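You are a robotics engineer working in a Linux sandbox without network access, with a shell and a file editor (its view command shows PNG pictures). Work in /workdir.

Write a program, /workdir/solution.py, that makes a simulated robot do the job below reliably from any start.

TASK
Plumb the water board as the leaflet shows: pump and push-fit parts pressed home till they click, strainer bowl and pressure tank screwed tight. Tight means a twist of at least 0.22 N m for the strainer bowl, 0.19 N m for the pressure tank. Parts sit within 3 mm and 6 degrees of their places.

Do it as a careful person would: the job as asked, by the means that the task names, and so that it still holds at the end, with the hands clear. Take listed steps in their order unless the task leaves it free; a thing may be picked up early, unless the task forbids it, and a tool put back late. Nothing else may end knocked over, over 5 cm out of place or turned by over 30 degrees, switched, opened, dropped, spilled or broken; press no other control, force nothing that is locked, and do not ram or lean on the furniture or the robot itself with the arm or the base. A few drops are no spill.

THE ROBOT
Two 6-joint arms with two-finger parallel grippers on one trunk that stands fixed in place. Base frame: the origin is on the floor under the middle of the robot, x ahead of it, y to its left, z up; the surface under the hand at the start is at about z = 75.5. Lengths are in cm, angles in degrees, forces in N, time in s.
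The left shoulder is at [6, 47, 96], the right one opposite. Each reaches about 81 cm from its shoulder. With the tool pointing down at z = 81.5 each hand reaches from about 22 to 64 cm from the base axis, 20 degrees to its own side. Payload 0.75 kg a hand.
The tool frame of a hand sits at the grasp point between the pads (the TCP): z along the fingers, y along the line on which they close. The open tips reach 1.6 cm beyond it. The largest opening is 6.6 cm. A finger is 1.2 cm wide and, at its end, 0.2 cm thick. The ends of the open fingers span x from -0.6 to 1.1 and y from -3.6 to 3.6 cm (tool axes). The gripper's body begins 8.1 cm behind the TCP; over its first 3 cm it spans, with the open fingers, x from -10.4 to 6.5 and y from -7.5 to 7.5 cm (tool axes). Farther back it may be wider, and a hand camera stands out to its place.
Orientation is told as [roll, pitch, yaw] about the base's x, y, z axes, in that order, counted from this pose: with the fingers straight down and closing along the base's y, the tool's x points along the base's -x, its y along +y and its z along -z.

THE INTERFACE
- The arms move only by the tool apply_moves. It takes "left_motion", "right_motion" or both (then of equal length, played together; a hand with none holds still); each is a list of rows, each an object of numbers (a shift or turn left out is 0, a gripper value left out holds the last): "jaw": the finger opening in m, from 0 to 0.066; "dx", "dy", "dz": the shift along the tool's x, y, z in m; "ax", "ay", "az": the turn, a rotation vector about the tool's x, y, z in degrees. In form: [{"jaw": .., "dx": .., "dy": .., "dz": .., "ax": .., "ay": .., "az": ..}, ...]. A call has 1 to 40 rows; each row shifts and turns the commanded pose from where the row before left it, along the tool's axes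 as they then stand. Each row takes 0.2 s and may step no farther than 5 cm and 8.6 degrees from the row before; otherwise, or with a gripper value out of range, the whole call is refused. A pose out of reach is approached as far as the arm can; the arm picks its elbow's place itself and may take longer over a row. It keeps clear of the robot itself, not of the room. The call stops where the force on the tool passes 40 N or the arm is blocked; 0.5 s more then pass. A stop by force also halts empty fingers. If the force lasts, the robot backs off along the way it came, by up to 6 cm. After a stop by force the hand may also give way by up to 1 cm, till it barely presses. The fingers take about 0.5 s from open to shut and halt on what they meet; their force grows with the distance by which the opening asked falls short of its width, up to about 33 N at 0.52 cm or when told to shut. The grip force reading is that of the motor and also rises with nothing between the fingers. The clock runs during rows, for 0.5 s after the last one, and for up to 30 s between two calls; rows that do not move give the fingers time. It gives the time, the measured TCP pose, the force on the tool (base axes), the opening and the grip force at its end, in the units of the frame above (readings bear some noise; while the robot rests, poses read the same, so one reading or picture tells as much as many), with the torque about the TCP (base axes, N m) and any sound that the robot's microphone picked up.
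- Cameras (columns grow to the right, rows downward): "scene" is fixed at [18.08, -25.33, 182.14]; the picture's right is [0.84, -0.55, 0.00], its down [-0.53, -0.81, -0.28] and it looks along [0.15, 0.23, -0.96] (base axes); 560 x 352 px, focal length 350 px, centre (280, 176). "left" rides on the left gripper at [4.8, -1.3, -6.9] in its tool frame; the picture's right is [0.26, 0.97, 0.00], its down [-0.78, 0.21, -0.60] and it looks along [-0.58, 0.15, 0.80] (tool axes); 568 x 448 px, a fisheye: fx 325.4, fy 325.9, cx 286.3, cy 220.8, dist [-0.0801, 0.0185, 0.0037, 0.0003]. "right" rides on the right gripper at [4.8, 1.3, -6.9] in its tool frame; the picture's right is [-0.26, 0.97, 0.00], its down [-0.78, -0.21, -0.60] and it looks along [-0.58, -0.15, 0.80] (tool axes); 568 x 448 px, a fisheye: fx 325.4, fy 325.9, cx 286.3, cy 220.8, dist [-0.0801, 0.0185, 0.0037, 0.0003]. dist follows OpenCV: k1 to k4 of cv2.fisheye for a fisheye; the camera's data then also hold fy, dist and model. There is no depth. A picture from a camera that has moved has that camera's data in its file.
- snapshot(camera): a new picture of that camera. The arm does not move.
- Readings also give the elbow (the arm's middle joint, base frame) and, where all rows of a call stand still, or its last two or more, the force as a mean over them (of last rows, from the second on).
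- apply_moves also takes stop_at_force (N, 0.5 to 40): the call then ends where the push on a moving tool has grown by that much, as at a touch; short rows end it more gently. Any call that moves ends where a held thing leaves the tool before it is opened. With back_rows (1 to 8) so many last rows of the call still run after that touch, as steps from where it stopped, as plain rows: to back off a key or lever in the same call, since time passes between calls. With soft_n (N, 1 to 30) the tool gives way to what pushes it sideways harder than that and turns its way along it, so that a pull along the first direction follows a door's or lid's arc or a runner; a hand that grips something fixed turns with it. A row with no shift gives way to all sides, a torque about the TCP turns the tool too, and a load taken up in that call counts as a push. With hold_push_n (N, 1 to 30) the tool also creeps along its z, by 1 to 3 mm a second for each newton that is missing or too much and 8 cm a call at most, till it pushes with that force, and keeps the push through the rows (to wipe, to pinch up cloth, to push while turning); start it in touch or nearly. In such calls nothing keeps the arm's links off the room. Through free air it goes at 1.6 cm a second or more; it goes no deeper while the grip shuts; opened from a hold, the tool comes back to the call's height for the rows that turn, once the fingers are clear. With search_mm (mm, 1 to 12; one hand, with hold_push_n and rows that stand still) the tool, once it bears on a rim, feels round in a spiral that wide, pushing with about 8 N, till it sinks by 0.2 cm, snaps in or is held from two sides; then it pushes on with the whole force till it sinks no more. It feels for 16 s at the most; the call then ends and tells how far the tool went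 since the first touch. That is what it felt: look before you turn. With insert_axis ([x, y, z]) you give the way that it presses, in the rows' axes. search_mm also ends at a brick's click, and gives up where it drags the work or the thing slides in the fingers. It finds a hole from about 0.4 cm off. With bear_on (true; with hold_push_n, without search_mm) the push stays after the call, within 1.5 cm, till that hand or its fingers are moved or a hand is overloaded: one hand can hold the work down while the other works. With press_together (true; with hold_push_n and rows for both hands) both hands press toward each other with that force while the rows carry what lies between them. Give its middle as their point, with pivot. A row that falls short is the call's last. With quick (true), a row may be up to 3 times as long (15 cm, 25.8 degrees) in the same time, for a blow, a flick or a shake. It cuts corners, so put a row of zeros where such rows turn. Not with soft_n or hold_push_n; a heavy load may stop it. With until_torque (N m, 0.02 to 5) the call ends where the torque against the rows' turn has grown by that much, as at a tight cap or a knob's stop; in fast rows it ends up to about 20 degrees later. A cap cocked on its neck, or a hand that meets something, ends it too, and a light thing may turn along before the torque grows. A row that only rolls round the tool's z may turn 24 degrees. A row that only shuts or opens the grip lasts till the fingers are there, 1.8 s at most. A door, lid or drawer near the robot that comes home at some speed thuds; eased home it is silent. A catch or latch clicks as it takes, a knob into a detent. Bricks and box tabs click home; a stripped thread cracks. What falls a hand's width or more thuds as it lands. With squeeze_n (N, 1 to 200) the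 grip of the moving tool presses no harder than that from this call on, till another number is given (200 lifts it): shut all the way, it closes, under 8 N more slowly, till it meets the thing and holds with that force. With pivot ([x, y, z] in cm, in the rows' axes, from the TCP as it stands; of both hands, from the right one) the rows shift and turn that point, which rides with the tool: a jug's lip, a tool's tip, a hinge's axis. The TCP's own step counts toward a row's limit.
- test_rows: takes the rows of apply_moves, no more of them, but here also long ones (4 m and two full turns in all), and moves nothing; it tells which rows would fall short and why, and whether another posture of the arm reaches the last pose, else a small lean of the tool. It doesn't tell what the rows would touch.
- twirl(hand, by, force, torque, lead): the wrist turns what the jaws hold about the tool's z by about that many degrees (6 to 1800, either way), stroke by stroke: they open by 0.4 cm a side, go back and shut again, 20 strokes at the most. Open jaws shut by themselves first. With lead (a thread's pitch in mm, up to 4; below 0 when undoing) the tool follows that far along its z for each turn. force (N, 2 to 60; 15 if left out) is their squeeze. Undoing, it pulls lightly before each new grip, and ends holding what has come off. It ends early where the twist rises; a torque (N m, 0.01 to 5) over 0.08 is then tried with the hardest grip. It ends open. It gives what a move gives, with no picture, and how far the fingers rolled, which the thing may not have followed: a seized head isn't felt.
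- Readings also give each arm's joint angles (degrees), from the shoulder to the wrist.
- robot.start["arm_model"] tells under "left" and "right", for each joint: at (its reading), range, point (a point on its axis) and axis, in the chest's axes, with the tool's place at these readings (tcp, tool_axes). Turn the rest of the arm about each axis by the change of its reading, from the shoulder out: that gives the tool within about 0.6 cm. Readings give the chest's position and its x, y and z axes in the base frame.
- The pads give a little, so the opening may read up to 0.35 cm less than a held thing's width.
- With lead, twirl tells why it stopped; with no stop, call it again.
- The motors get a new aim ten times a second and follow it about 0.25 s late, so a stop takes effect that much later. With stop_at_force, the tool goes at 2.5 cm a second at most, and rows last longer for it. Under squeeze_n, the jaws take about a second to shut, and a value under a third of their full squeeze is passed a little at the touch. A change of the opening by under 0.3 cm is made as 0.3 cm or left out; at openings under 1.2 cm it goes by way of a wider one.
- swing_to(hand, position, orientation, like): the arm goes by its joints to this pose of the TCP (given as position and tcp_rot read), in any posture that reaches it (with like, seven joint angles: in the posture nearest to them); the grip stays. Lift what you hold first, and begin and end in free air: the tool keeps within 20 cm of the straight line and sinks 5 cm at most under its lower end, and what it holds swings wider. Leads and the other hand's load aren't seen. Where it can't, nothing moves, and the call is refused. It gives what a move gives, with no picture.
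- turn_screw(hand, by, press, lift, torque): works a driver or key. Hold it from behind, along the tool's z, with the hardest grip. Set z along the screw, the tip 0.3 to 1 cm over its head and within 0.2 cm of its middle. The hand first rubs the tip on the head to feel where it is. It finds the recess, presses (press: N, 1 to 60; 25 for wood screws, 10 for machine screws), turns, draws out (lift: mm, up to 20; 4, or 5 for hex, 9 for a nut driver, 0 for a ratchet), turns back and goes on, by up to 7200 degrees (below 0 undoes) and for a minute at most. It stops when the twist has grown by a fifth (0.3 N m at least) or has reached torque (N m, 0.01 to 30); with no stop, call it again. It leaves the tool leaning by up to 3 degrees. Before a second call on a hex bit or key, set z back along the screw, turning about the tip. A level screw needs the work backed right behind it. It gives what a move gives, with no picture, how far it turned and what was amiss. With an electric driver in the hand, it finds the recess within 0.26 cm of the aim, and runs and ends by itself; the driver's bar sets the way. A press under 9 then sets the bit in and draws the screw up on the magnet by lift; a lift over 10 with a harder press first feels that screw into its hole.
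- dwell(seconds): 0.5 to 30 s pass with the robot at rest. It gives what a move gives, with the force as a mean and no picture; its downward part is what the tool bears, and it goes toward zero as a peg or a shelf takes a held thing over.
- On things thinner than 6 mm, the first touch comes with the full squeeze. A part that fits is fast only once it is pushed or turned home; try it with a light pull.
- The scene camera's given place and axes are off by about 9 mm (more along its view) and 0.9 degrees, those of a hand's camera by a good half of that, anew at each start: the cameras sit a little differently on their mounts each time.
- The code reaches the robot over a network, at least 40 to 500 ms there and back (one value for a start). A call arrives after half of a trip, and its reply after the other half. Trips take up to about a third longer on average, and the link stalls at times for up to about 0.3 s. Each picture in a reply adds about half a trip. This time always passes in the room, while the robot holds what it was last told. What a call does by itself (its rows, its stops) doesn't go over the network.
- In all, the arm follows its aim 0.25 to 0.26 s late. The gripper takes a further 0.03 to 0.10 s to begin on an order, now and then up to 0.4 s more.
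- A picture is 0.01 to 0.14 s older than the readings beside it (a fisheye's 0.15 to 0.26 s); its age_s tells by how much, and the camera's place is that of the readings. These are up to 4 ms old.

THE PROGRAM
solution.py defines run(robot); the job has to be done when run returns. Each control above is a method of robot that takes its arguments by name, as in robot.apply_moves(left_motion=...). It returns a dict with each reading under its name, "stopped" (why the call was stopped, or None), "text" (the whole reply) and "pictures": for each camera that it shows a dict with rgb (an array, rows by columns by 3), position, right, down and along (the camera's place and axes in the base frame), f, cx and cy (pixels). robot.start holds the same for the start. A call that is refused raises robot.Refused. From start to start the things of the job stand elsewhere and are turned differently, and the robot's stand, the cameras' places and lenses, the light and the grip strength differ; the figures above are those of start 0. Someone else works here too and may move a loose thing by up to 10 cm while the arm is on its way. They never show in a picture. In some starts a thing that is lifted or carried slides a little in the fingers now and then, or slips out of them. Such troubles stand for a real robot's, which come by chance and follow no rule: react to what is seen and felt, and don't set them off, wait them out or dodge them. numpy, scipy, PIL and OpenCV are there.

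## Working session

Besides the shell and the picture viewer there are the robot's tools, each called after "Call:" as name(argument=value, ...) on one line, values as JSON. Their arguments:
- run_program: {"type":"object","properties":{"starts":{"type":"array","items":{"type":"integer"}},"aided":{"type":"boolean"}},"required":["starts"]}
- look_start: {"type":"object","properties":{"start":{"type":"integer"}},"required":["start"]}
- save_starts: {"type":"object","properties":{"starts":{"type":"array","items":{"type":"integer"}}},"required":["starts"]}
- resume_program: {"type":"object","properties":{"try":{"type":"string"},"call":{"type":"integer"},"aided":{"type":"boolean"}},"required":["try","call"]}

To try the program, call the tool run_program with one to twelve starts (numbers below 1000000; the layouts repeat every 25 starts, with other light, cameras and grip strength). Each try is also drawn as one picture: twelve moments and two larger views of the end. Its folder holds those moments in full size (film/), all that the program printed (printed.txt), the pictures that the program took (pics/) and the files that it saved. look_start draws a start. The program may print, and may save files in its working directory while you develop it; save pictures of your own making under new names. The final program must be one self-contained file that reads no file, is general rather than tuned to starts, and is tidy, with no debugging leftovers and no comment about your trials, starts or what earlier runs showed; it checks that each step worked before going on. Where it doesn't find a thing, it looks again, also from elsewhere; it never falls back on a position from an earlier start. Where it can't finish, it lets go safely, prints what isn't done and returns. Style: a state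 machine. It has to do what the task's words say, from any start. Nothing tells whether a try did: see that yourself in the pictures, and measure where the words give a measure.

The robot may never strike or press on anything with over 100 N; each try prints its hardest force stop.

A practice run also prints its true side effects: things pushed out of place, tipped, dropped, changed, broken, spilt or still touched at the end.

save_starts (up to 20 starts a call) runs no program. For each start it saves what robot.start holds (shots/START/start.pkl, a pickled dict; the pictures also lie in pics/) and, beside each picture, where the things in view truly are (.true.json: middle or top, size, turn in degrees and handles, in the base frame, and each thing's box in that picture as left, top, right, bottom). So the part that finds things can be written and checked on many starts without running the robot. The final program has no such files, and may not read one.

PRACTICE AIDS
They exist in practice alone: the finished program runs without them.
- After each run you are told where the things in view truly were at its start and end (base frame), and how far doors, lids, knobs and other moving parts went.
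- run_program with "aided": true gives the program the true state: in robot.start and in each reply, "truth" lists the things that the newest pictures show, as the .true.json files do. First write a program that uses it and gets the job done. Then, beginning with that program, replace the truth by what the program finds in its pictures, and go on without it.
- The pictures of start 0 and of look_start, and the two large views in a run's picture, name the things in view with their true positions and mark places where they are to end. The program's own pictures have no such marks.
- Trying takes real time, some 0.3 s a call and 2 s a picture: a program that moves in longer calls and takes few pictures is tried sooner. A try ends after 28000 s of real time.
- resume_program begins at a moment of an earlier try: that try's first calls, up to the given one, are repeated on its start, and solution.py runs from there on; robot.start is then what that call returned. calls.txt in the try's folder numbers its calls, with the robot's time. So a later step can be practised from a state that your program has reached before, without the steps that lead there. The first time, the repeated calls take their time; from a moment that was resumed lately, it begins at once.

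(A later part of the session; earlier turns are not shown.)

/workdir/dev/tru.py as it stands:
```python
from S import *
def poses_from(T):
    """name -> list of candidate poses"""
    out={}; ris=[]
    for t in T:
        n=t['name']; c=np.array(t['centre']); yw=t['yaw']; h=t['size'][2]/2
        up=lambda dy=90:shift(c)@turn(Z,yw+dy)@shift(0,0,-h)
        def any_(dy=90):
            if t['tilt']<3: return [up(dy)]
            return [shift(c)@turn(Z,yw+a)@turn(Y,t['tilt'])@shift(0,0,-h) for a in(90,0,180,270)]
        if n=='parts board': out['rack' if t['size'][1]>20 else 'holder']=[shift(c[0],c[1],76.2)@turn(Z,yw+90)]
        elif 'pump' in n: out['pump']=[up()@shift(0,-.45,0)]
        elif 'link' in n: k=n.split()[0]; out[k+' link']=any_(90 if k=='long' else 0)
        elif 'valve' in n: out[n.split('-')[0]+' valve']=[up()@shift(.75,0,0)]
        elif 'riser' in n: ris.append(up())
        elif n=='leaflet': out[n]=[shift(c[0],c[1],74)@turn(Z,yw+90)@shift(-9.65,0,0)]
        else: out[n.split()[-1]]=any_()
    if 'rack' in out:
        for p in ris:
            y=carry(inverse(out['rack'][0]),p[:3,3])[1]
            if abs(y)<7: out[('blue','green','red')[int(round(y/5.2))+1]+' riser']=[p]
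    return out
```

```bash
cd /workdir && cat src/62_find.py src/65_plan.py
```

```text
# ---------------------------------------------------------------- finding things

CELL, CORNER, CELLS = 0.6, np.array([18.0, -78.0, TABLE + 0.2]), (120, 260, 16)


def resting_poses(part):
    """The ways in which a part can rest on a level surface, with its middle over the origin."""
    points, tilts = part.shape.edges(part.shape.middle + 1000 * Y)[0] - part.shape.middle, np.arange(-2, 183, 2)
    poses = []
    for spin in np.arange(0, 360 / part.folds, 90) if part.folds else [0]:
        turns = turn(Y, tilts) @ turn(Z, spin)
        heights = -carry(turns, points)[..., 2].min(1)
        for k in range(1, len(tilts) - 1):
            stable = heights[k] <= heights[max(k - 5, 0):k + 6].min()
            if stable and (spin == 0 or 0 < tilts[k] < 180) and not (part.two_ended and tilts[k] > 170):
                poses.append((heights[k], shift(0, 0, heights[k]) @ turns[k] @ shift(-part.shape.middle)))
    lowest = min(height for height, _ in poses)
    return [rest for k, (height, rest) in enumerate(poses) if k == 0 or height < 1.5 * lowest]


def swatches(body, count=40):
    """Points spread just under a body's upper surface, and their colours."""
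    spots = np.c_[grid(*2 * [np.linspace(-1, 1, 41) * body.shape.reach]), np.zeros(41 * 41)]
    found = []
    for way in [Z] + [unit(Z + side) for side in (X, Y, -X, -Y)]:
        eye = body.middle + 100 * way
        rays = unit(carry(frame(way, X + Y, body.middle), spots) - eye)
        depth, colour, _, index = cast([body], eye, rays)
        found.append(np.c_[eye + rays[index == 0] * (depth[index == 0, None] + 0.3), colour[index == 0]])
    found = np.vstack(found)
    return np.hsplit(found[np.random.default_rng(0).choice(len(found), count)], 2)


def alike(tones, wanted, paler=1.0, richer=1.0):
    """How much each tone is like the wanted one, or a paler or richer shade of it, from 0 to 1."""
    hues, hue = tones[..., 1:], wanted[..., 1:]
    miss = hues - hue * np.clip(dot(hues, hue) / (dot(hue, hue) + 1e-6), paler, richer)[..., None]
    spread = 0.14 + 0.15 * norm(hue - tone(WOOD)[1:])
    return np.exp(-0.5 * (dot(miss, miss) / spread ** 2 + ((tones[..., 0] - wanted[..., 0]) / 0.45) ** 2))


class Survey:
    """A set of views, searched for things that aren't among the known bodies."""

    def __init__(self, views, known):
        self.views, self.known, self.volumes = views, known, {}

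    def evidence(self):
        """For each view: its tones, how unexplained they are, the cells that it sees and their pixels."""
        centres, evidence = CORNER + CELL * np.indices(CELLS).reshape(3, -1).T, []
        for view in self.views:
            columns, rows = view.size // 3
            pixels = grid(np.arange(rows), np.arange(columns))[:, ::-1] * 3 + 1
            rays = view.rays(pixels)
            depth, colour, trust, index = cast([*self.known, *view.hand], view.position, rays)
            tones = tone(cv2.resize(view.rgb[:3 * rows, :3 * columns], (columns, rows), interpolation=cv2.INTER_AREA))
            tones, level = tones.reshape(-1, 3), (view.on_level(pixels, TABLE) - CORNER) / CELL
            wood = (index < 0) & ((level > 0) & (level < CELLS))[:, :2].all(1) & (norm(tones - tone(WOOD)) < 0.7)
            if wood.sum() > 100:
                tones = tones - np.median(tones[wood], 0) + tone(WOOD)
            at = view.project(centres)
            cells = np.flatnonzero(view.shows(at))
            at = (at[cells] // 3).astype(np.int32) @ np.array([1, columns], np.int32)
            free = norm(centres[cells] - view.position) < depth[at] + 0.5
            evidence.append((tones, 1 - alike(tones, tone(colour)), cells[free].astype(np.int32), at[free]))
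        return evidence

    def volume(self, colour):
        """For each cell, how well the views agree that something new of this colour stands out there."""
        if colour not in self.volumes:
            total, count = np.zeros(np.prod(CELLS), np.float32), np.full(np.prod(CELLS), 0.5, np.float32)
            for tones, new, cells, at in self.evidence:
                total[cells] += (alike(tones, tone(colour), 0.7, 1.5) * new)[at]
                count[cells] += 1
            agreed = (total / count).reshape(CELLS)
            self.volumes[colour] = (agreed - cv2.blur(agreed, (25, 25))).ravel()
        return self.volumes[colour]

    def guesses(self, part, count):
        """The poses at rest at which the part's colours agree best with the views."""
        places = np.indices(CELLS[:2]).reshape(2, -1).T
        places = places[(np.abs(CORNER[:2] + CELL * places - self.known[0].position[:2] - (7, 0)) < (27, 60)).all(1)]
        spots = np.c_[CORNER[:2] + CELL * places, np.full(len(places), TABLE + 0.5)]
        levels = np.full(len(places), TABLE)
        for body in self.known:
            if body.name in ('board', 'rack', 'holder'):
                levels[body.distance(spots, 1.0) < 0] = body.position[2]
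        strides = np.array([CELLS[1] * CELLS[2], CELLS[2], 1])
        starts = places @ strides[:2] + np.round((levels - TABLE) / CELL).astype(int)
        chosen = []
        for rest in resting_poses(part):
            points, colours = swatches(Body('guess', part.shape, rest))
            low = points[:, 2] < 7
            volumes = [self.volume(tuple(colour)) for colour in colours[low]]
            weights = np.minimum(norm(tone(colours[low]) - tone(WOOD)), 1) ** 2
            found, yaws = [], np.arange(0, 360, 15) if part.folds or abs(rest[2, 2]) < 0.99 else [0]
            for yaw in yaws:
                jumps = np.maximum(np.round((carry(turn(Z, yaw), points[low]) - 0.2 * Z) / CELL), (-99, -99, 0)).astype(int)
                scores = np.average([volume.take(starts + jump, mode='clip')
                                     for volume, jump in zip(volumes, jumps @ strides)], 0, weights)
                for _ in range(3 if len(yaws) > 1 else 20):
                    best = scores.argmax()
                    found.append((scores[best], shift(*spots[best, :2], levels[best]) @ turn(Z, yaw) @ rest))
                    scores[norm(spots - spots[best]) < 2] = -1
            chosen += [item for item in sorted(found, key=lambda item: -item[0])[:24] if self.is_free(part, item[1])]
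        best = max([score for score, _ in chosen], default=0)
        judged = [self.glance(part, guess, score / best) for score, guess in chosen if score > 0.25 * best]
        chosen = []
        for _, guess in sorted(judged, key=lambda item: -item[0]):
            if len(chosen) < count and all(unlikeness(part, guess, other) > 0.3 * part.shape.reach for other in chosen):
                chosen.append(guess)
        return chosen

    def is_free(self, part, guess):
        marks = carry(guess, part.shape.marks)
        return all(np.mean(body.distance(marks, 0.0) < -0.4) < 0.1 for body in self.known)

    def glance(self, part, guess, colours):
        """A quick rating of a guess by its edges, and the guess shifted to where they agree best."""
        part.pose = guess
        poses = translations(grid(steps(0.6, 0.2), steps(0.6, 0.2), [0])) @ guess
        scores = sum((best_pose(view, part, [], poses, 2.5, 50) for view in self.showing(part)[:3]), np.zeros(len(poses)))
        return scores.max() / 3 + 0.2 * colours, poses[scores.argmax()]

    def showing(self, body):
        """The views that show the body past the fingers, the nearest first."""
        marks, shown = carry(body.pose, body.shape.marks[:12]), []
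        for view in sorted(self.views, key=lambda view: norm(view.position - body.middle)):
            inside = view.shows(view.project(marks))
            if len(shown) < 8 and inside.mean() > 0.3:
                clear = cast(view.hand, view.position, unit(marks - view.position))[0] > norm(marks - view.position)
                shown += [view] * bool((inside & clear).mean() > 0.4)
        return shown

    def nearest(self, body, count):
        """The views that show most of the body's edges."""
        return sorted(self.showing(body), key=lambda view: -Outline(view, body, self.known).weights.sum())[:count]

    def check(self, body, guess, doubt):
        """Fits the body from the guess on; tells the share of its edges that were found."""
        body.pose = guess
        views = [copy.copy(view) for view in self.nearest(body, 4)]
        fit = Fit(views, [body], {body: doubt} | dict.fromkeys(views, CAMERA), self.known, spreads=(8, 4, 2.5, 1.5))
        share, count = fit.support()
        return share * count / (count + 5), body.pose

    def find_stand(self, stand, around):
        """Searches the neighbourhood of a pose for one of the big things that stay on the table."""
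        stand.pose = around
        poses = np.concatenate([translations(grid(steps(12, 0.8), steps(12, 0.8), [0])) @ around @ turn(Z, yaw)
                                for yaw in steps(20, 4)])
        scores, found = sum(best_pose(view, stand, self.known, poses, 6, 100) for view in self.nearest(stand, 3)), []
        for _ in range(3):
            guess = poses[np.argmax(scores)]
            scores = scores * (norm(poses[:, :3, 3] - guess[:3, 3]) > 2)
            found.append(self.check(stand, guess, stiffness((0.05, 0.05, 4), (1, 1, 0.05))))
        share, stand.pose = max(found, key=lambda item: item[0])
        return share

    def find_part(self, part):
        """Tries the part wherever its colours show; tells the share of its edges at the best place."""
        found = [(*self.check(part, guess, stiffness((5, 5, 12), (0.8, 0.8, 0.3))), guess) for guess in self.guesses(part, 4)]
        share, leaning, guess = max(found, key=lambda item: item[0], default=(0, None, None))
        if leaning is not None:
            upright = swing(carry(leaning, part.shape.middle), leaning[:3, :3] @ guess[2, :3], Z) @ leaning
            part.leans = self.check(part, upright, stiffness((0.2, 0.2, 12), (0.8, 0.8, 0.3)))[0] < share - 0.06
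        if part.leans or leaning is None:
            part.pose = leaning
        return share


def unlikeness(part, a, b):
    """How far the part's ends lie apart between two poses, apart from turns that don't show."""
    ends = part.shape.middle + part.shape.reach * np.array([Z, -Z, X * (part.folds == 1), Y * (part.folds == 1)])
    gap = norm(carry(a, ends) - carry(b, ends)).max()
    return max(gap, part.shape.reach * norm(np.cross(a[:3, 1], b[:3, 1]))) if part.folds == 2 else gap


def homes(part, rack, holder):
    """The poses in which the two stands keep a part."""
    colour = part.name.split()[0]
    places = {'ring': (rack, -4.5, 0.5, 0.8, 0), 'bowl': (rack, -11.5, 4, 0, 0), 'tank': (holder, 4, -4, -1, 0),
              'long link': (holder, -6, 0, -1.7, 0), 'short link': (holder, 3.25, 4.5, -1.7, 90),
              f'{colour} riser': (rack, 3.5, {'blue': -5.2, 'red': 5.2}.get(colour, 0), -1.8, 0),
              f'{colour} valve': (rack, 11.5, {'red': -5.2, 'green': 5.2}.get(colour, 0), 0, 0)}
    if part.name not in places:
        return []
    stand, x, y, z, yaw = places[part.name]
    return [stand.pose @ shift(x, y, z) @ turn(Z, yaw)]
# ---------------------------------------------------------------- choosing grips and viewpoints

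APPROACH, HOVER = 6.5, 3.0               # free way before a grip, and over a seat's mouth
SIGHT = unit((-0.3, 0, 0.95))            # a line of sight that the fingers leave free, in the tool frame
LOOKS = np.array([turn(Z, h) @ turn(Y, -tilt) @ pose(FINGERS_DOWN) @ turn(Z, roll)
                  for tilt in (0, 15, 30, 45, 58) for h in (range(-90, 91, 18) if tilt else [0])
                  for roll in (0, 45, -45, 90, -90, 180)])
MEETING = np.array([36.0, 0.0, 100.0])
TUMBLES = np.array([pose(r, MEETING) for r in Rotation.random(600, random_state=0).as_matrix()])


def awkwardness(joints):
    """A cost for postures that are stretched out, twisted or near a joint's limit; infinite out of reach."""
    slack = Arm.slack(joints)
    stretch = np.maximum(75 - joints[..., 2], 0) / 24
    cost = 10 / np.maximum(slack, 1) + np.abs(joints[..., 3]) / 90 + np.abs(joints[..., 5]) / 200 + stretch ** 2
    return np.where(slack > 1.5, cost, np.inf)


def tightness(gaps):
    """A cost for passing close by something; infinite for touching it."""
    return np.where(gaps > 0.03, 1.5 / (np.maximum(gaps, 0) + 0.25), np.inf)


def strokes(costs):
    """How many spins in a row can be reached when turning clockwise from each spin."""
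    reachable, counts = np.isfinite(costs), np.zeros(costs.shape)
    going = reachable.copy()
    for k in range(1, len(SPINS)):
        going &= np.roll(reachable, k, -1)
        counts += going
    return counts


class Planner:
    """Finds ways to hold and to see things that are in reach and keep clear."""

    def __init__(self, rig, board):
        self.rig, self.board = rig, board

    def efforts(self, arm, tools, widths, moves, skip):
        """The cost of working at each tool pose, with the hand also passing through the moves from it."""
        joints = arm.solve(tools)
        costs, gaps = awkwardness(joints), np.full(len(tools), 3.0)
        stages = [joints] + [arm.solve(moved) for moved in moves]
        for stage in stages[1:]:
            costs[(arm.slack(stage) < -1) | (np.abs(stage - joints).max(-1) > 50)] = np.inf
        for stage in stages:
            for width in np.unique(widths):
                chosen = np.flatnonzero(np.isfinite(costs) & (widths == width) & (gaps > 0))
                if len(chosen):
                    gaps[chosen] = np.minimum(gaps[chosen], self.rig.gaps(arm.balls(stage[chosen], width), skip))
        return costs + tightness(gaps)

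    def pick_costs(self, arm, part):
        grips = part.grips
        costs, valid = grips.costs.copy(), np.isfinite(grips.costs)
        tools = part.pose @ grips.poses[valid]
        moves = [tools @ shift(0, 0, -APPROACH / 2), tools @ shift(0, 0, -APPROACH), shift(0, 0, HOVER + 1) @ tools]
        costs[valid] += self.efforts(arm, tools, grips.openings[valid], moves, [part]) + angle(tools[:, :3, 2], -Z) / 60
        return costs

    def fixing_costs(self, arm, part, grips, widths):
        """The cost of fixing the part with each grip, at each of the spins that its seat allows."""
        spins = np.arange(part.folds) * 360 / part.folds if part.folds else SPINS
        seats = self.board.pose @ part.seat @ turn(Z, spins)
        tools = (seats @ grips[:, None]).reshape(-1, 4, 4)
        moves = [tools @ shift(0, 0, -APPROACH / 2), shift(0, 0, part.depth + HOVER) @ tools]
        widths = np.minimum(np.repeat(widths, len(seats)) + 0.8, OPEN)
        costs = self.efforts(arm, tools, widths, moves, [part]).reshape(len(grips), len(seats))
        if part.joint == 'screw':
            counts = strokes(costs)
            costs = np.where(counts >= 3, costs + 30 / (counts + 1), np.inf)
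        return costs + (angle(grips[:, :3, 2], -Z)[:, None] / 35) ** 2, seats

    def seat_costs(self, arm, part):
        """The cost of fixing the part, for all its grips."""
        grips, stride = part.grips, 1 if part.folds else len(SPINS)
        costs = grips.costs[::stride] + grips.loose[::stride]
        valid = np.isfinite(costs)
        costs[valid] += self.fixing_costs(arm, part, grips.poses[::stride][valid], grips.widths[::stride][valid])[0].min(1)
        return np.repeat(costs, stride)

    def seat_for(self, arm):
        """The best way for the load to sit as it is held now, or None."""
        part = arm.load
        costs, seats = self.fixing_costs(arm, part, arm.grip[None], [arm.width])
        return seats[costs.argmin()] if np.isfinite(costs.min()) and np.isfinite(part.grips.nearest(arm.grip)) else None

    def pick_for(self, part):
        """The arm and the grip to pick the part up with, minding what has to follow."""
        picks = {arm: self.pick_costs(arm, part) for arm in self.rig.arms}
        seats = {arm: self.seat_costs(arm, part) for arm in self.rig.arms}
        options = []
        for arm, costs in picks.items():
            options.append(((costs + seats[arm]).min(), arm, (costs + seats[arm]).argmin()))
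        for relay in (False, True):
            if min(option[0] for option in options) > 20 + 15 * relay:
                for arm, costs in picks.items():
                    for index in cheapest(costs, 10):
                        passing = self.passing(arm, part, part.grips.poses[index], part.grips.widths[index], seats, relay)
                        options.append((costs[index] + passing[0], arm, index))
        cost, arm, index = min(options, key=lambda option: option[0])
        if not np.isfinite(cost):
            raise Trouble(f'no grip on the {part.name} is in reach')
        return arm, index

    def passing(self, giver, part, grip, width, seats, relay):
        """Cost, taker's grip and the part's pose of the best handover. A relay is handed back afterwards."""
        taker, grips = self.rig.other(giver), part.grips
        costs = seats[taker] + 8
        if relay:
            costs = np.full(len(costs), np.inf)
            for index in cheapest(seats[giver], 3):
                costs = np.minimum(costs, grips.costs + grips.beside(grips.poses[index], grips.widths[index])
                                   + seats[giver][index] + 16)
        costs = costs + grips.beside(grip, width, np.isfinite(costs))
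        giving, options = awkwardness(giver.solve(TUMBLES @ grip)), [(np.inf, None, None)]
        places, giving = TUMBLES[np.isfinite(giving)], giving[np.isfinite(giving)]
        for index in cheapest(costs, 25):
            tools = places @ grips.poses[index]
            taking = awkwardness(taker.solve(tools)) + awkwardness(taker.solve(tools @ shift(0, 0, -APPROACH)))
            options.append((costs[index] + (giving + taking).min(), index, places[(giving + taking).argmin()]))
        return min(options, key=lambda option: option[0])

    def swing_range(self, arm, tool, axis_point):
        """How far the open hand can turn each way from this pose, round an upright axis."""
        ends = []
        for way in (-1, 1):
            angles = way * np.arange(0, 340, 5)
            joints = arm.solve(turn_about(axis_point, Z, angles) @ tool)
            gaps = self.rig.gaps(arm.balls(joints, min(arm.handle.diameter + 1.1, OPEN)), [arm.load])
            free = (arm.slack(joints) > 4) & (gaps > 0.15)
            free = free[1:] & (np.abs(np.diff(joints, axis=0)).max(1) < 20)
            ends.append(angles[np.cumprod(free).sum()])
        return ends

    def resting_place(self, arm):
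        """A tool pose that has the load just over a free spot of the table."""
        spots = grid(np.arange(26, 62, 4), np.arange(-64, 65, 4), [0])
        tools = translations(spots - arm.tool[:3, 3] * (1, 1, 0)) @ arm.tool
        balls = placed(arm.tool, hand_balls(OPEN))
        lowest = min(carry(arm.load.pose, arm.load.shape.marks)[:, 2].min(), (balls[:, 2] - balls[:, 3]).min())
        tools = shift(0, 0, TABLE + 0.5 - lowest) @ tools
        costs = awkwardness(arm.solve(tools)) + awkwardness(arm.solve(shift(0, 0, HOVER) @ tools))
        for index in cheapest(costs, len(costs)):
            if self.rig.clearance(arm, arm.solve(tools[index])[None], OPEN)[0] > 0.2:
                return tools[index]
        raise Trouble('there is no free spot on the table')

    def viewpoint(self, arm, target, distances, merit, skip=(), clear=3):
        """A posture whose camera has a free view of the target. merit gives a cost for lines of sight.

        Things within clear of the target may be in the way.
        """
        other = self.rig.other(arm)
        looks = turn(Z, heading(target - arm.shoulder)) @ LOOKS
        tools = np.concatenate([shift(target) @ looks @ shift(-arm.mount[:3, 3] - d * SIGHT) for d in distances])
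        joints = arm.solve(tools)
        sights = target - carry(tools, arm.mount[:3, 3])
        costs = awkwardness(joints) + np.abs(joints - arm.joints).max(1) / 150 + merit(sights)
        for chosen in np.array_split(cheapest(costs, 240), 6):
            if len(chosen):
                lines = target - unit(sights[chosen])[:, None] * np.linspace(clear, norm(sights[chosen]) - 3, 10).T[..., None]
                lines = np.concatenate([lines, np.zeros(lines.shape[:2] + (1,))], -1)
                free = np.minimum(self.rig.gaps(lines, skip), ball_gaps(lines, other.balls(other.joints, other.width)))
                room = self.rig.clearance(arm, joints[chosen], OPEN)
                total = costs[chosen] + tightness(free) + tightness(room - 2.2) / 2
                if np.isfinite(total.min()):
                    return joints[chosen[total.argmin()]]
        raise Trouble(f'no free view for the {arm.side} camera')


def cheapest(costs, count):
    """Indices of the lowest finite costs."""
    order = np.argsort(costs)[:count]
    return order[np.isfinite(costs[order])]
```

```bash
cd /workdir && cat src/70_job.py; cat dev/wrap.py
```

```text
# ---------------------------------------------------------------- the job

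# Where each camera looks in the survey: x, y to its own side, tilt, heading and roll.
SURVEY = [(44, 2, 10, 0, 0), (31, 14, 0, 0, -30), (44, 22, 30, 45, 70), (29, 33, 0, 0, 0), (29, 52, 0, 0, 30),
          (49, 42, 0, 0, 0), (66, 33, 15, 0, 0), (64, 12, 30, -25, -45), (57, -2, 32, 5, 10)]
UNSEEN = Body('unseen', Shape([box((22, 95), (-75, 75), (TABLE, 88.5), WOOD)]), np.eye(4))
PATIENCE = 8                             # setbacks with one part before the job is given up
PUSHES = (13, 19, 24, 28, 32, 36, 40)    # N, tried in turn till a part clicks
TWIST = 0.36                             # N m at which a thread is left


class Lost(Trouble):
    """The part isn't where it was believed to be."""


class Job:
    """The state machine. Each state is a method that returns the next one."""

    def __init__(self, robot):
        self.rig = Rig(robot)
        self.eyes = Eyes(self.rig)
        self.board = self.eyes.board
        self.planner = Planner(self.rig, self.board)
        self.parts = make_parts()
        self.part, self.arm, self.seat, self.trouble = self.parts[0], None, None, None

    def step(self, state):
        try:
            return state()
        except (Trouble, self.rig.robot.Refused) as trouble:
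            trace('TROUBLE', str(trouble)[:150])
            self.trouble = trouble
            self.part.setbacks += 1
            if state == self.finish:
                return None
            return self.recover if self.part.setbacks <= PATIENCE else self.finish

    # -- finding things

    def look_round(self):
        rig, views, bodies = self.rig, [], self.rig.bodies
        rig.bodies = [UNSEEN, *bodies]
        try:
            for arm in (rig.right, rig.left):
                views.append(self.eyes.view(arm))
                for x, y, tilt, swung, roll in SURVEY:
                    target = np.array([x, -arm.sign * y, RACK_TOP])
                    look = (turn(Z, heading(target - arm.shoulder) + arm.sign * swung) @ turn(Y, -tilt)
                            @ pose(FINGERS_DOWN) @ turn(Z, arm.sign * roll))
                    posture = arm.solve(shift(target) @ look @ shift(-arm.mount[:3, 3] - 30 * SIGHT))
                    if rig.gaps(arm.balls(posture, OPEN), [UNSEEN]) > 1.5:
                        rig.travel(arm, posture, OPEN)
                        views.append(self.eyes.view(arm))
                rig.park(arm)
        finally:
            rig.bodies = bodies
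        return views

    def survey(self):
        """Looks over the whole table, and finds everything that isn't fitted yet."""
        views = self.look_round()
        if not self.rig.bodies:
            self.eyes.orient(views)
        self.rig.bodies = known = [self.board, Body('wall', wall_shape(), self.board.pose)]
        known += [part for part in self.parts if part.fitted or part.threaded]
        rack, holder = Body('rack', rack_shape()), Body('holder', holder_shape())
        survey = Survey(views, known)
        for stand, x, y, z in ((rack, 0, 32, RACK_TOP), (holder, 11, -34, RACK_TOP),
                               (Body('leaflet', leaflet_shape()), 24, 0, TABLE)):
            survey.find_stand(stand, shift(*(self.board.position[:2] + (x, y)), z))
            known.append(stand)
        for part in self.parts:
            if part not in known and any(survey.check(part, home, stiffness((0.3, 0.3, 10), 0.3))[0] > part.faint
                                         for home in homes(part, rack, holder)):
                part.leans = False
                known.append(part)
        for sure in (0.25, 0):
            survey = Survey(views, known)
            for part in sorted(self.parts, key=lambda part: -part.shape.reach):
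                if part not in known and survey.find_part(part) > part.faint + sure:
                    known.append(part)
        for part in self.parts:
            if part not in known:
                part.pose = None
                known.append(part)
        return self.choose

    def locate(self):
        """Looks for the part from several sides, round where it last was."""
        part, rig, views = self.part, self.rig, []
        target = np.r_[part.middle[:2], RACK_TOP + 1]
        part.pose = None
        arm = min(rig.arms, key=lambda arm: norm(arm.shoulder - target))
        for _ in range(5):
            def merit(sights):
                used = [unit(target - view.position) for view in views]
                return norm(sights) / 8 + 3 * unit(sights)[:, 2] + sum(4 * np.exp(-(angle(sights, u) / 25) ** 2) for u in used)
            rig.travel(arm, self.planner.viewpoint(arm, target, (23, 28, 34), merit, clear=6), OPEN)
            views.append(self.eyes.view(arm))
        share = Survey(views, [body for body in rig.bodies if body.pose is not None]).find_part(part)
        trace('located', share, part.pose is not None and part.middle)
        if share > part.faint + 0.1:
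            return self.choose
        part.pose = None
        return self.survey

    def choose(self):
        waiting = [part for part in self.parts if not part.fitted]
        if not waiting:
            return self.finish
        self.part = waiting[0]
        return self.regrip if self.part.threaded else self.pick

    # -- getting hold of a part

    def take(self, arm, index):
        """Closes the hand on the part with one of its grips, looking twice on the way."""
        part, rig, giver = self.part, self.rig, self.rig.other(arm)
        grip, width, opening = part.grips.poses[index], part.grips.widths[index], part.grips.openings[index]
        rig.travel(arm, arm.solve(part.pose @ grip @ shift(0, 0, -APPROACH)), opening)
        for reach in (1.4, 0.5):
            view, before = self.eyes.view(arm), part.pose
            if giver.load:
                options = translations(grid(*3 * [steps(reach / 2, reach / 6)])) @ part.pose
                share = self.eyes.spot(part, [view], options, tied(part, shift(part.middle), 2, reach / 3))
                giver.grip = inverse(part.pose) @ giver.tool
            else:
                share = self.eyes.spot_standing(part, view, reach)
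            if share < part.faint * (1 if reach > 1 else 0.7):
                raise Lost(f'the {part.name} is not in its place')
            if not part.folds:
                part.pose = shift(part.position - before[:3, 3]) @ swing(before[:3, 3], before[:3, 2], part.pose[:3, 2]) @ before
            if reach > 1:
                rig.line(arm, part.pose @ grip @ shift(0, 0, -3.2), 0.15)
        axis = arm.tool[:3, 2]
        rig.settle(arm, part.pose @ grip @ shift(0, 0, -2.6), axis=axis, within=0.15)
        if not rig.creep(arm, part.pose @ grip, PAD, axis, 0.9):
            raise Lost(f'the fingers met something at the {part.name}')
        rig.settle(arm, part.pose @ grip, axis=axis, within=0.1, tries=3)
        handle, miss = part.grips.handles[index], offset(grip @ shift(PAD), inverse(part.pose) @ arm.tool @ shift(PAD))
        rig.grip(arm, *part.pinch)
        trace('gripped', miss=miss, width=arm.width, wanted=width, lean=angle(grip[:3, 2], -Z), tilt=angle(axis, -Z), q=arm.joints)
        if not width - 0.7 < arm.width < width + 0.4:
            raise Lost(f'the fingers missed the {part.name}')
        closing, square = grip[:3, 1], np.cross(grip[:3, 1], handle.axis)
        miss -= np.r_[square * (miss[:3] @ square), closing * (miss[3:] @ closing)]
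        giver.load, arm.load, arm.handle, arm.grip = None, part, handle, nudged(grip @ shift(PAD), miss) @ shift(-PAD)
        self.arm = arm

    def let_go(self, arm):
        """Opens the fingers a little and draws the hand back."""
        arm.load = None
        self.rig.grip(arm, min(arm.width + 1.1, OPEN))
        self.rig.line(arm, arm.tool @ shift(0, 0, -APPROACH / 2), 0.12)

    def pick(self):
        if self.part.pose is None:
            raise Lost(f'the {self.part.name} has not been seen')
        self.take(*self.planner.pick_for(self.part))
        return self.lift

    def lift(self):
        self.rig.line(self.arm, shift(0, 0, HOVER + 1) @ self.arm.tool, 0.08)
        return self.inspect

    def inspect(self):
        """Looks how the part lies in the hand, and decides which hand is to fix it."""
        arm = self.arm
        view = self.eyes.view(arm)
        if self.eyes.spot_held(arm, [view], arm.tool, 0.6) < self.part.faint:
            self.eyes.spot_held(arm, [view], arm.tool, 1.5)
        self.seat = self.planner.seat_for(arm)
        return self.hand_over if self.seat is None else self.align

    def hand_over(self):
        giver, taker, part = self.arm, self.rig.other(self.arm), self.part
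        seats = {arm: self.planner.seat_costs(arm, part) for arm in self.rig.arms}
        cost, index, place = min((self.planner.passing(giver, part, giver.grip, giver.handle.diameter, seats, relay)
                                  for relay in (False, True)), key=lambda option: option[0])
        if index is None:
            return self.set_down
        self.rig.travel(giver, giver.solve(place @ giver.grip))
        self.eyes.spot_held(giver, [self.eyes.view(giver)], giver.tool, 0.6)
        self.take(taker, index)
        self.let_go(giver)
        self.rig.line(giver, giver.tool @ shift(0, 0, -APPROACH / 2))
        return self.inspect

    def set_down(self):
        """Lays the part on the table, to be picked up afresh."""
        arm = self.arm
        place = self.planner.resting_place(arm)
        self.rig.travel(arm, arm.solve(shift(0, 0, HOVER) @ place))
        self.rig.creep(arm, shift(0, 0, -0.3) @ place, PAD, -Z, 0.9)
        self.let_go(arm)
        raise Lost(f'the {self.part.name} had to be laid down')

    # -- bringing it to its seat

    def height(self):
        """How far the part is above its seat."""
        return self.part.position[2] - self.seat[2, 3]

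    def aside(self):
        """How far the part is beside its seat."""
        return self.part.position[:2] - self.seat[:2, 3]

    def over(self, height):
        """The tool's pose with the part so far above its seat."""
        return shift(0, 0, height) @ self.seat @ self.arm.grip

    @property
    def foot(self):
        """The part's lower end, in the tool frame."""
        return inverse(self.arm.grip)[:3, 3]

    def measure(self, reach):
        """Finds the held part's pose against the board, with both cameras."""
        arm, other = self.arm, self.rig.other(self.arm)
        views = [self.eyes.view(arm), self.eyes.view(other)]
        anchored = [self.eyes.anchor(view) for view in views]
        hand = views[0].pose @ inverse(arm.mount)
        arm.grip = arm.grip @ inverse(arm.bias)
        for size in (reach, 1.5):
            if self.eyes.spot_held(arm, views[:1 + anchored[1]], hand, size) > self.part.faint:
                break
        arm.bias = inverse(hand) @ arm.tool
        arm.grip = arm.grip @ arm.bias
        arm.follow()

    def align(self):
        """Holds the part over its seat, with the other camera looking on from the side."""
        arm, other, part, rig = self.arm, self.rig.other(self.arm), self.part, self.rig
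        rig.travel(arm, arm.solve(self.over(part.depth + HOVER)))
        mouth, closing = self.seat[:3, 3] + (part.depth + 0.5) * Z, self.over(0)[:3, 1]
        rig.travel(other, self.planner.viewpoint(
            other, mouth, (14, 18, 23, 29, 36),
            lambda sights: norm(sights) / 6 - 4 * (unit(sights) @ closing) ** 2 + 4 * unit(sights)[:, 2] ** 2, [part]), OPEN)
        arm.bias = np.eye(4)
        self.measure(0.8)
        if arm.slack(arm.solve(self.over(0))) < 0:
            return self.inspect
        return self.enter

    def enter(self):
        """Dips the part at its seat's mouth, a little farther round each time, till it goes in."""
        arm, part, rig = self.arm, self.part, self.rig
        for dip in range(9):
            if dip % 3 == 0:
                rig.line(arm, self.over(part.depth + 1.1), 0.1)
                rig.settle(arm, self.over(part.depth + 1.1), self.foot, within=0.2, tries=2)
                self.measure(0.4)
            else:
                rig.line(arm, shift(0, 0, part.depth + 1.1 - self.height()) @ arm.tool, 0.1)
            count = dip + 9 * (part.setbacks % 2) * (dip > 0)
            aside = translations([0.08 * np.sqrt(count) * turn(Z, 137.5 * count)[:3, 0]])[0]
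            rig.line(arm, aside @ self.over(part.depth + 0.4), 0.08)
            rig.settle(arm, aside @ self.over(part.depth + 0.3), self.foot)
            rig.heard, stride = '', np.clip(10 * arm.softness(part.position, Z), 0.5, 1.1)
            self.show(f'over {dip}')
            rig.creep(arm, aside @ self.over(max(part.depth - 0.8, 0)), self.foot, -Z, stride, 0.25)
            self.show('dipped')
            if self.start_thread(aside) if part.joint == 'screw' else self.height() < part.depth - 0.42:
                return {'push': self.press, 'set': self.settle_in, 'screw': self.screw}[part.joint]
        raise Trouble(f'the {part.name} does not go in')

    def show(self, tag):
        trace(tag, h=self.height(), xy=self.aside(), tilt=offset(self.seat, self.part.pose)[:3], F=self.arm.force,
              T=self.arm.torque, w=self.arm.width, s=self.rig.heard)

    # -- fixing it

    def press(self):
        """Pushes harder and harder till the part clicks."""
        arm, part, rig = self.arm, self.part, self.rig
        rig.creep(arm, self.over(0.15), self.foot, -Z, 0.5)
        self.show('in')
        with contextlib.suppress(Trouble):
            for force in PUSHES:
                if 'snap' in rig.heard or self.height() < -0.7:
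                    break
                rig.bear(arm, self.over(self.height() - 0.1), force, self.foot)
                self.show(f'F{force}')
            rig.bear(arm, arm.tool, 0, self.foot)
        if 'snap' not in rig.heard:
            raise Trouble(f'the {part.name} did not click')
        self.let_go(arm)
        return self.done

    def settle_in(self):
        """Lowers a part that only rests in its seat, lets go and looks whether it lies there."""
        arm, part = self.arm, self.part
        self.rig.creep(arm, self.over(0.1), self.foot, -Z, 0.4)
        self.show('in')
        self.let_go(arm)
        view = self.eyes.view(arm)
        self.eyes.anchor(view)
        part.pose = self.seat
        share = self.eyes.spot(part, [view], translations(grid(steps(0.4, 0.2), steps(0.4, 0.2), steps(1.2, 0.3))) @ self.seat,
                               stiffness(6, 0.5))
        self.show('rests')
        if share < part.faint or norm(self.aside()) > 0.35 or self.height() > 0.6 or angle(part.pose[:3, 2], Z) > 8:
            raise Lost(f'the {part.name} does not lie in its seat')
        return self.done

    def swing_to(self, spin, **options):
        """Turns the hand round the seat's axis to the spin, which counts from the grip's own."""
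        arm, centre = self.arm, self.seat[:3, 3]
        spins = np.linspace(self.spin(), spin, int(abs(spin - self.spin()) / 8) + 2)[1:]
        hold = shift(0, 0, arm.tool[2, 3] - self.hold[2, 3]) @ self.hold if arm.load else self.hold
        self.rig.move(arm, arm.solve(turn_about(centre, Z, spins) @ hold), **options)

    def spin(self):
        middle = sum(self.swing) / 2
        return middle + wrap(heading((self.arm.tool @ inverse(self.hold))[:3, 0]) - middle)

    def plan_strokes(self):
        self.hold = self.over(0.4)
        self.swing = self.planner.swing_range(self.arm, self.hold, self.seat[:3, 3])
        trace('swing', self.swing)

    def start_thread(self, aside):
        """Turns the part in by one stroke; tells whether it then withstands a light pull."""
        arm, rig = self.arm, self.rig
        if norm(self.aside() - aside[:2, 3]) > 0.25:
            return False
        self.plan_strokes()
        with contextlib.suppress(Twisted):
            self.swing_to(max(self.swing[0], -120), pace=0.6, push=4, until_torque=TWIST)
        self.show('started')
        before = self.height()
        rig.line(arm, shift(0, 0, np.clip(7 * arm.softness(self.part.position, Z), 0.6, 1.0)) @ arm.tool, 0.1)
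        self.show('pulled')
        self.part.threaded = self.height() - before < 0.3
        if not self.part.threaded:
            rig.line(arm, shift(0, 0, 0.6) @ arm.tool, 0.1)
            self.hold = self.over(self.part.depth + 1.1)
            self.rig.move(arm, arm.solve(turn_about(self.seat[:3, 3], Z, np.linspace(self.spin(), 0, 12)[1:]) @ self.hold))
        return self.part.threaded

    def screw(self):
        """Turns the part stroke by stroke, till it has twice stopped the hand within a few degrees."""
        arm, part, rig = self.arm, self.part, self.rig
        turned, stops = 0, 0
        while turned < 2200:
            if self.spin() - self.swing[0] < 25:
                self.wind_back()
            start = self.spin()
            try:
                self.swing_to(self.swing[0], pace=0.5 if stops else 1.0, push=2, until_torque=TWIST)
                stops = 0
            except Twisted as e:
                stops = stops + 1 if start - self.spin() < 15 else 1
                trace(str(e)[:200])
            turned += start - self.spin()
            self.show(f'turned {turned:.0f}')
            if stops == 2:
                self.let_go(arm)
                return self.done
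            if stops:
                self.wind_back(10)
        raise Trouble(f'the {part.name} does not get tight')

    def wind_back(self, by=360):
        """Opens the fingers, turns them back and takes hold again."""
        arm, part, rig = self.arm, self.part, self.rig
        rig.bear(arm, arm.tool, 0, self.foot)
        arm.load, part.pose = None, shift(0, 0, 0.4) @ self.seat
        rig.grip(arm, min(arm.handle.diameter + 1.1, OPEN))
        spin = min(self.spin() + by, self.swing[1])
        self.swing_to(spin, pace=2.5 if self.hold[2, 2] < -0.97 else 1.0)
        rig.settle(arm, turn_about(self.seat[:3, 3], Z, spin) @ self.hold, within=0.12, tries=2)
        rig.grip(arm, *part.pinch)
        if arm.width < arm.handle.diameter - 0.7:
            part.threaded = False
            raise Lost(f'the {part.name} has left its thread')
        arm.load, arm.grip = part, inverse(part.pose) @ arm.tool

    def regrip(self):
        """Takes hold of a part that is on its thread already."""
        part = self.part
        part.pose = shift(0, 0, 0.4) @ self.seat
        costs = {arm: self.planner.pick_costs(arm, part) + self.planner.seat_costs(arm, part) for arm in self.rig.arms}
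        arm = min(costs, key=lambda arm: costs[arm].min())
        part.threaded = False
        self.take(arm, costs[arm].argmin())
        part.threaded = True
        self.plan_strokes()
        return self.screw

    def done(self):
        self.part.fitted, self.part.pose = True, self.seat
        return self.choose

    # -- setbacks and the end

    def holding(self):
        """The arm that still has the part between its fingers, if any."""
        for arm in self.rig.arms:
            if arm.load:
                self.rig.grip(arm, *self.part.pinch)
                if arm.width > max(arm.handle.diameter - 0.7, self.part.pinch[0] + 0.05):
                    return arm
                arm.load = None
        return None

    def withdraw(self, arm):
        """Frees an empty hand that may be touching something."""
        if self.rig.clearance(arm, arm.joints[None], arm.width)[0] < 1.5:
            with contextlib.suppress(Trouble):
                self.let_go(arm)

    def recover(self):
        """Goes on with the part if it is still in hand; else frees the hands and looks for it."""
        holder = None if self.part.threaded else self.holding()
        for arm in self.rig.arms:
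            if arm is not holder:
                arm.load = None
                self.withdraw(arm)
        if holder:
            self.arm = holder
            return self.lift if self.rig.clearance(holder, holder.joints[None], holder.width)[0] < 2 else self.inspect
        if self.part.threaded:
            return self.regrip
        return self.survey if self.part.pose is None else self.locate

    def finish(self):
        """Lays down what is still in hand, and takes the hands away."""
        with contextlib.suppress(Trouble):
            self.arm = None if self.part.threaded or self.part.fitted else self.holding()
            if self.arm:
                self.lift()
                self.set_down()
        for arm in self.rig.arms:
            if not arm.load or self.part.threaded:
                self.withdraw(arm)
        for arm in sorted(self.rig.arms, key=lambda arm: arm is self.arm):
            with contextlib.suppress(Trouble):
                self.rig.park(arm)


def run(robot):
    job = Job(robot)
    state = job.survey
    while state:
        state = job.step(state)
    waiting = [part.name for part in job.parts if not part.fitted]
    print(f"Not done: {', '.join(waiting)} ({job.trouble})." if waiting else 'The water board is plumbed.')
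"""dev wrapper: logging, pictures, checkpoints"""
import S
from S import *
from tru import poses_from
class Rec:
    def __init__(s,robot,n=0):
        s._r=robot; s.start=robot.start; s.Refused=robot.Refused; s.n=n; s.last=robot.start; s.truth=None; s.f=open('moves.txt','w')
    def __getattr__(s,name):
        def f(**kw):
            r=getattr(s._r,name)(**kw); s.n+=1
            if name!='snapshot': s.last=r
            if r.get('truth'): s.truth=r['truth']
            if name=='apply_moves':
                h='left' if 'left_motion' in kw else 'right'
                s.f.write(f"{s.n} {h} {len(kw.get(h+'_motion',[]))} t{r['time']} {r[h+'_position']} F{r[h+'_contact_force']} T{r[h+'_ft_torque']} w{r[h+'_width']} g{r[h+'_gripper_force']} {r['stopped']} "+str({k:v for k,v in r.items() if not k.startswith(('left_','right_','chest')) and k not in('text','time','pictures','stopped','truth')})+'\n'); s.f.flush()
            return r
        return f
LOG=[None]; JOB=[None]; NP=[0]
def fmt(v):
    if isinstance(v,(float,np.floating)): return f'{v:.2f}'
    if isinstance(v,np.ndarray): return '['+' '.join(f'{x:.2f}' for x in v.ravel())+']'
    return str(v)
def trace(*words,**k):
    job=JOB[0]; fit=k.pop('fit',None)
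    if fit is not None:
        sh,c=fit.support(); k=dict(share=sh,n=int(c),**k); NP[0]+=1; k['pic']=NP[0]
        if words[0]=='spot' and job.rig.robot.truth: k['err']=versus(job,fit.things[0])
        vs=list(dict.fromkeys(o.view for o in fit.outlines))
        if vs: os.makedirs('fits',exist_ok=True); cv2.imwrite(f'fits/{NP[0]:03d}.jpg',tile([draw(v,fit.outlines,1.5,text=f'{NP[0]} {v.arm.side} {words[0]} {fit.support(view=v)[0]:.2f}') for v in vs],len(vs))[...,::-1].copy())
    LOG[0].write(f'{job.rig.robot.n:4d} '+' '.join(map(fmt,words))+' '+' '.join(f'{a}={fmt(b)}' for a,b in k.items())+'\n'); LOG[0].flush()
S.trace=trace
def dump(job,state):
    r=job.rig.robot; job.rig.robot=None
    keep=[(p,p.__dict__.pop('grips',None)) for p in job.parts]
    os.makedirs('ck',exist_ok=True); pickle.dump((job,state),open(f'ck/{r.n}.pkl','wb'))
    job.rig.robot=r
    for p,g in keep:
        if g is not None: p.grips=g
def begin(robot,cls,ck=None):
    LOG[0]=open('log.txt','w')
    if ck is None: job=cls(Rec(robot)); state='survey'
    else:
        run,n=ck; job,state=pickle.load(open(f'/workdir/runs/{run}/ck/{n}.pkl','rb')); job.__class__=cls; job.rig.robot=Rec(robot,n)
        for p,q in zip(job.parts,make_parts()):
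            for a,v in q.__dict__.items():
                if a not in('pose','fitted','leans','threaded','setbacks') or not hasattr(p,a): setattr(p,a,v)
        job.board.shape=board_shape(); job.__dict__.setdefault('trouble',None)
    JOB[0]=job
    return job,state
def start_no(): return int(os.getcwd().split('start')[-1])
def quick(robot,cls):
    """skips the survey if an earlier run of this start has one"""
    import glob
    for f in sorted(glob.glob(f'/workdir/runs/*_start{start_no()}/ck/42.pkl'))[::-1]:
        run=f.split('/')[3]
        if int(run[:3])<30: continue
        job,state=begin(robot,cls,(run,42)); job.rig.robot.n=0
        for arm in job.rig.arms:
            arm.read(robot.start); arm.aim,arm.aim_known=arm.joints+arm.lag(arm.joints),False
        job.rig.robot.n=1000
        return job,'choose'
    return begin(robot,cls)
def enter(job,state):
    dump(job,state.__name__); trace('==',state.__name__,job.part and job.part.name,t=float(job.rig.robot.last['time']),cpu=time.process_time(),real=time.strftime('%H:%M:%S'))
def truth_of(job,name):
    return [(t['centre'],t['tilt'],t['yaw']) for t in job.rig.robot.truth or [] if name in t['name']]
def versus(job,part):
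    out=[]
    for t in job.rig.robot.truth or []:
        if part.name.split()[-1] in t['name']:
            c=carry(part.pose,{'pump':(0,.45,0)}.get(part.name,(-.75*('valve' in part.name),0,0))+t['size'][2]/2*Z)
            out.append((norm(c-t['centre']),fmt(c-t['centre'])+f" tilt {angle(part.pose[:3,2],Z):.1f}/{t['tilt']}"))
    return min(out)[1] if out else '-'
```

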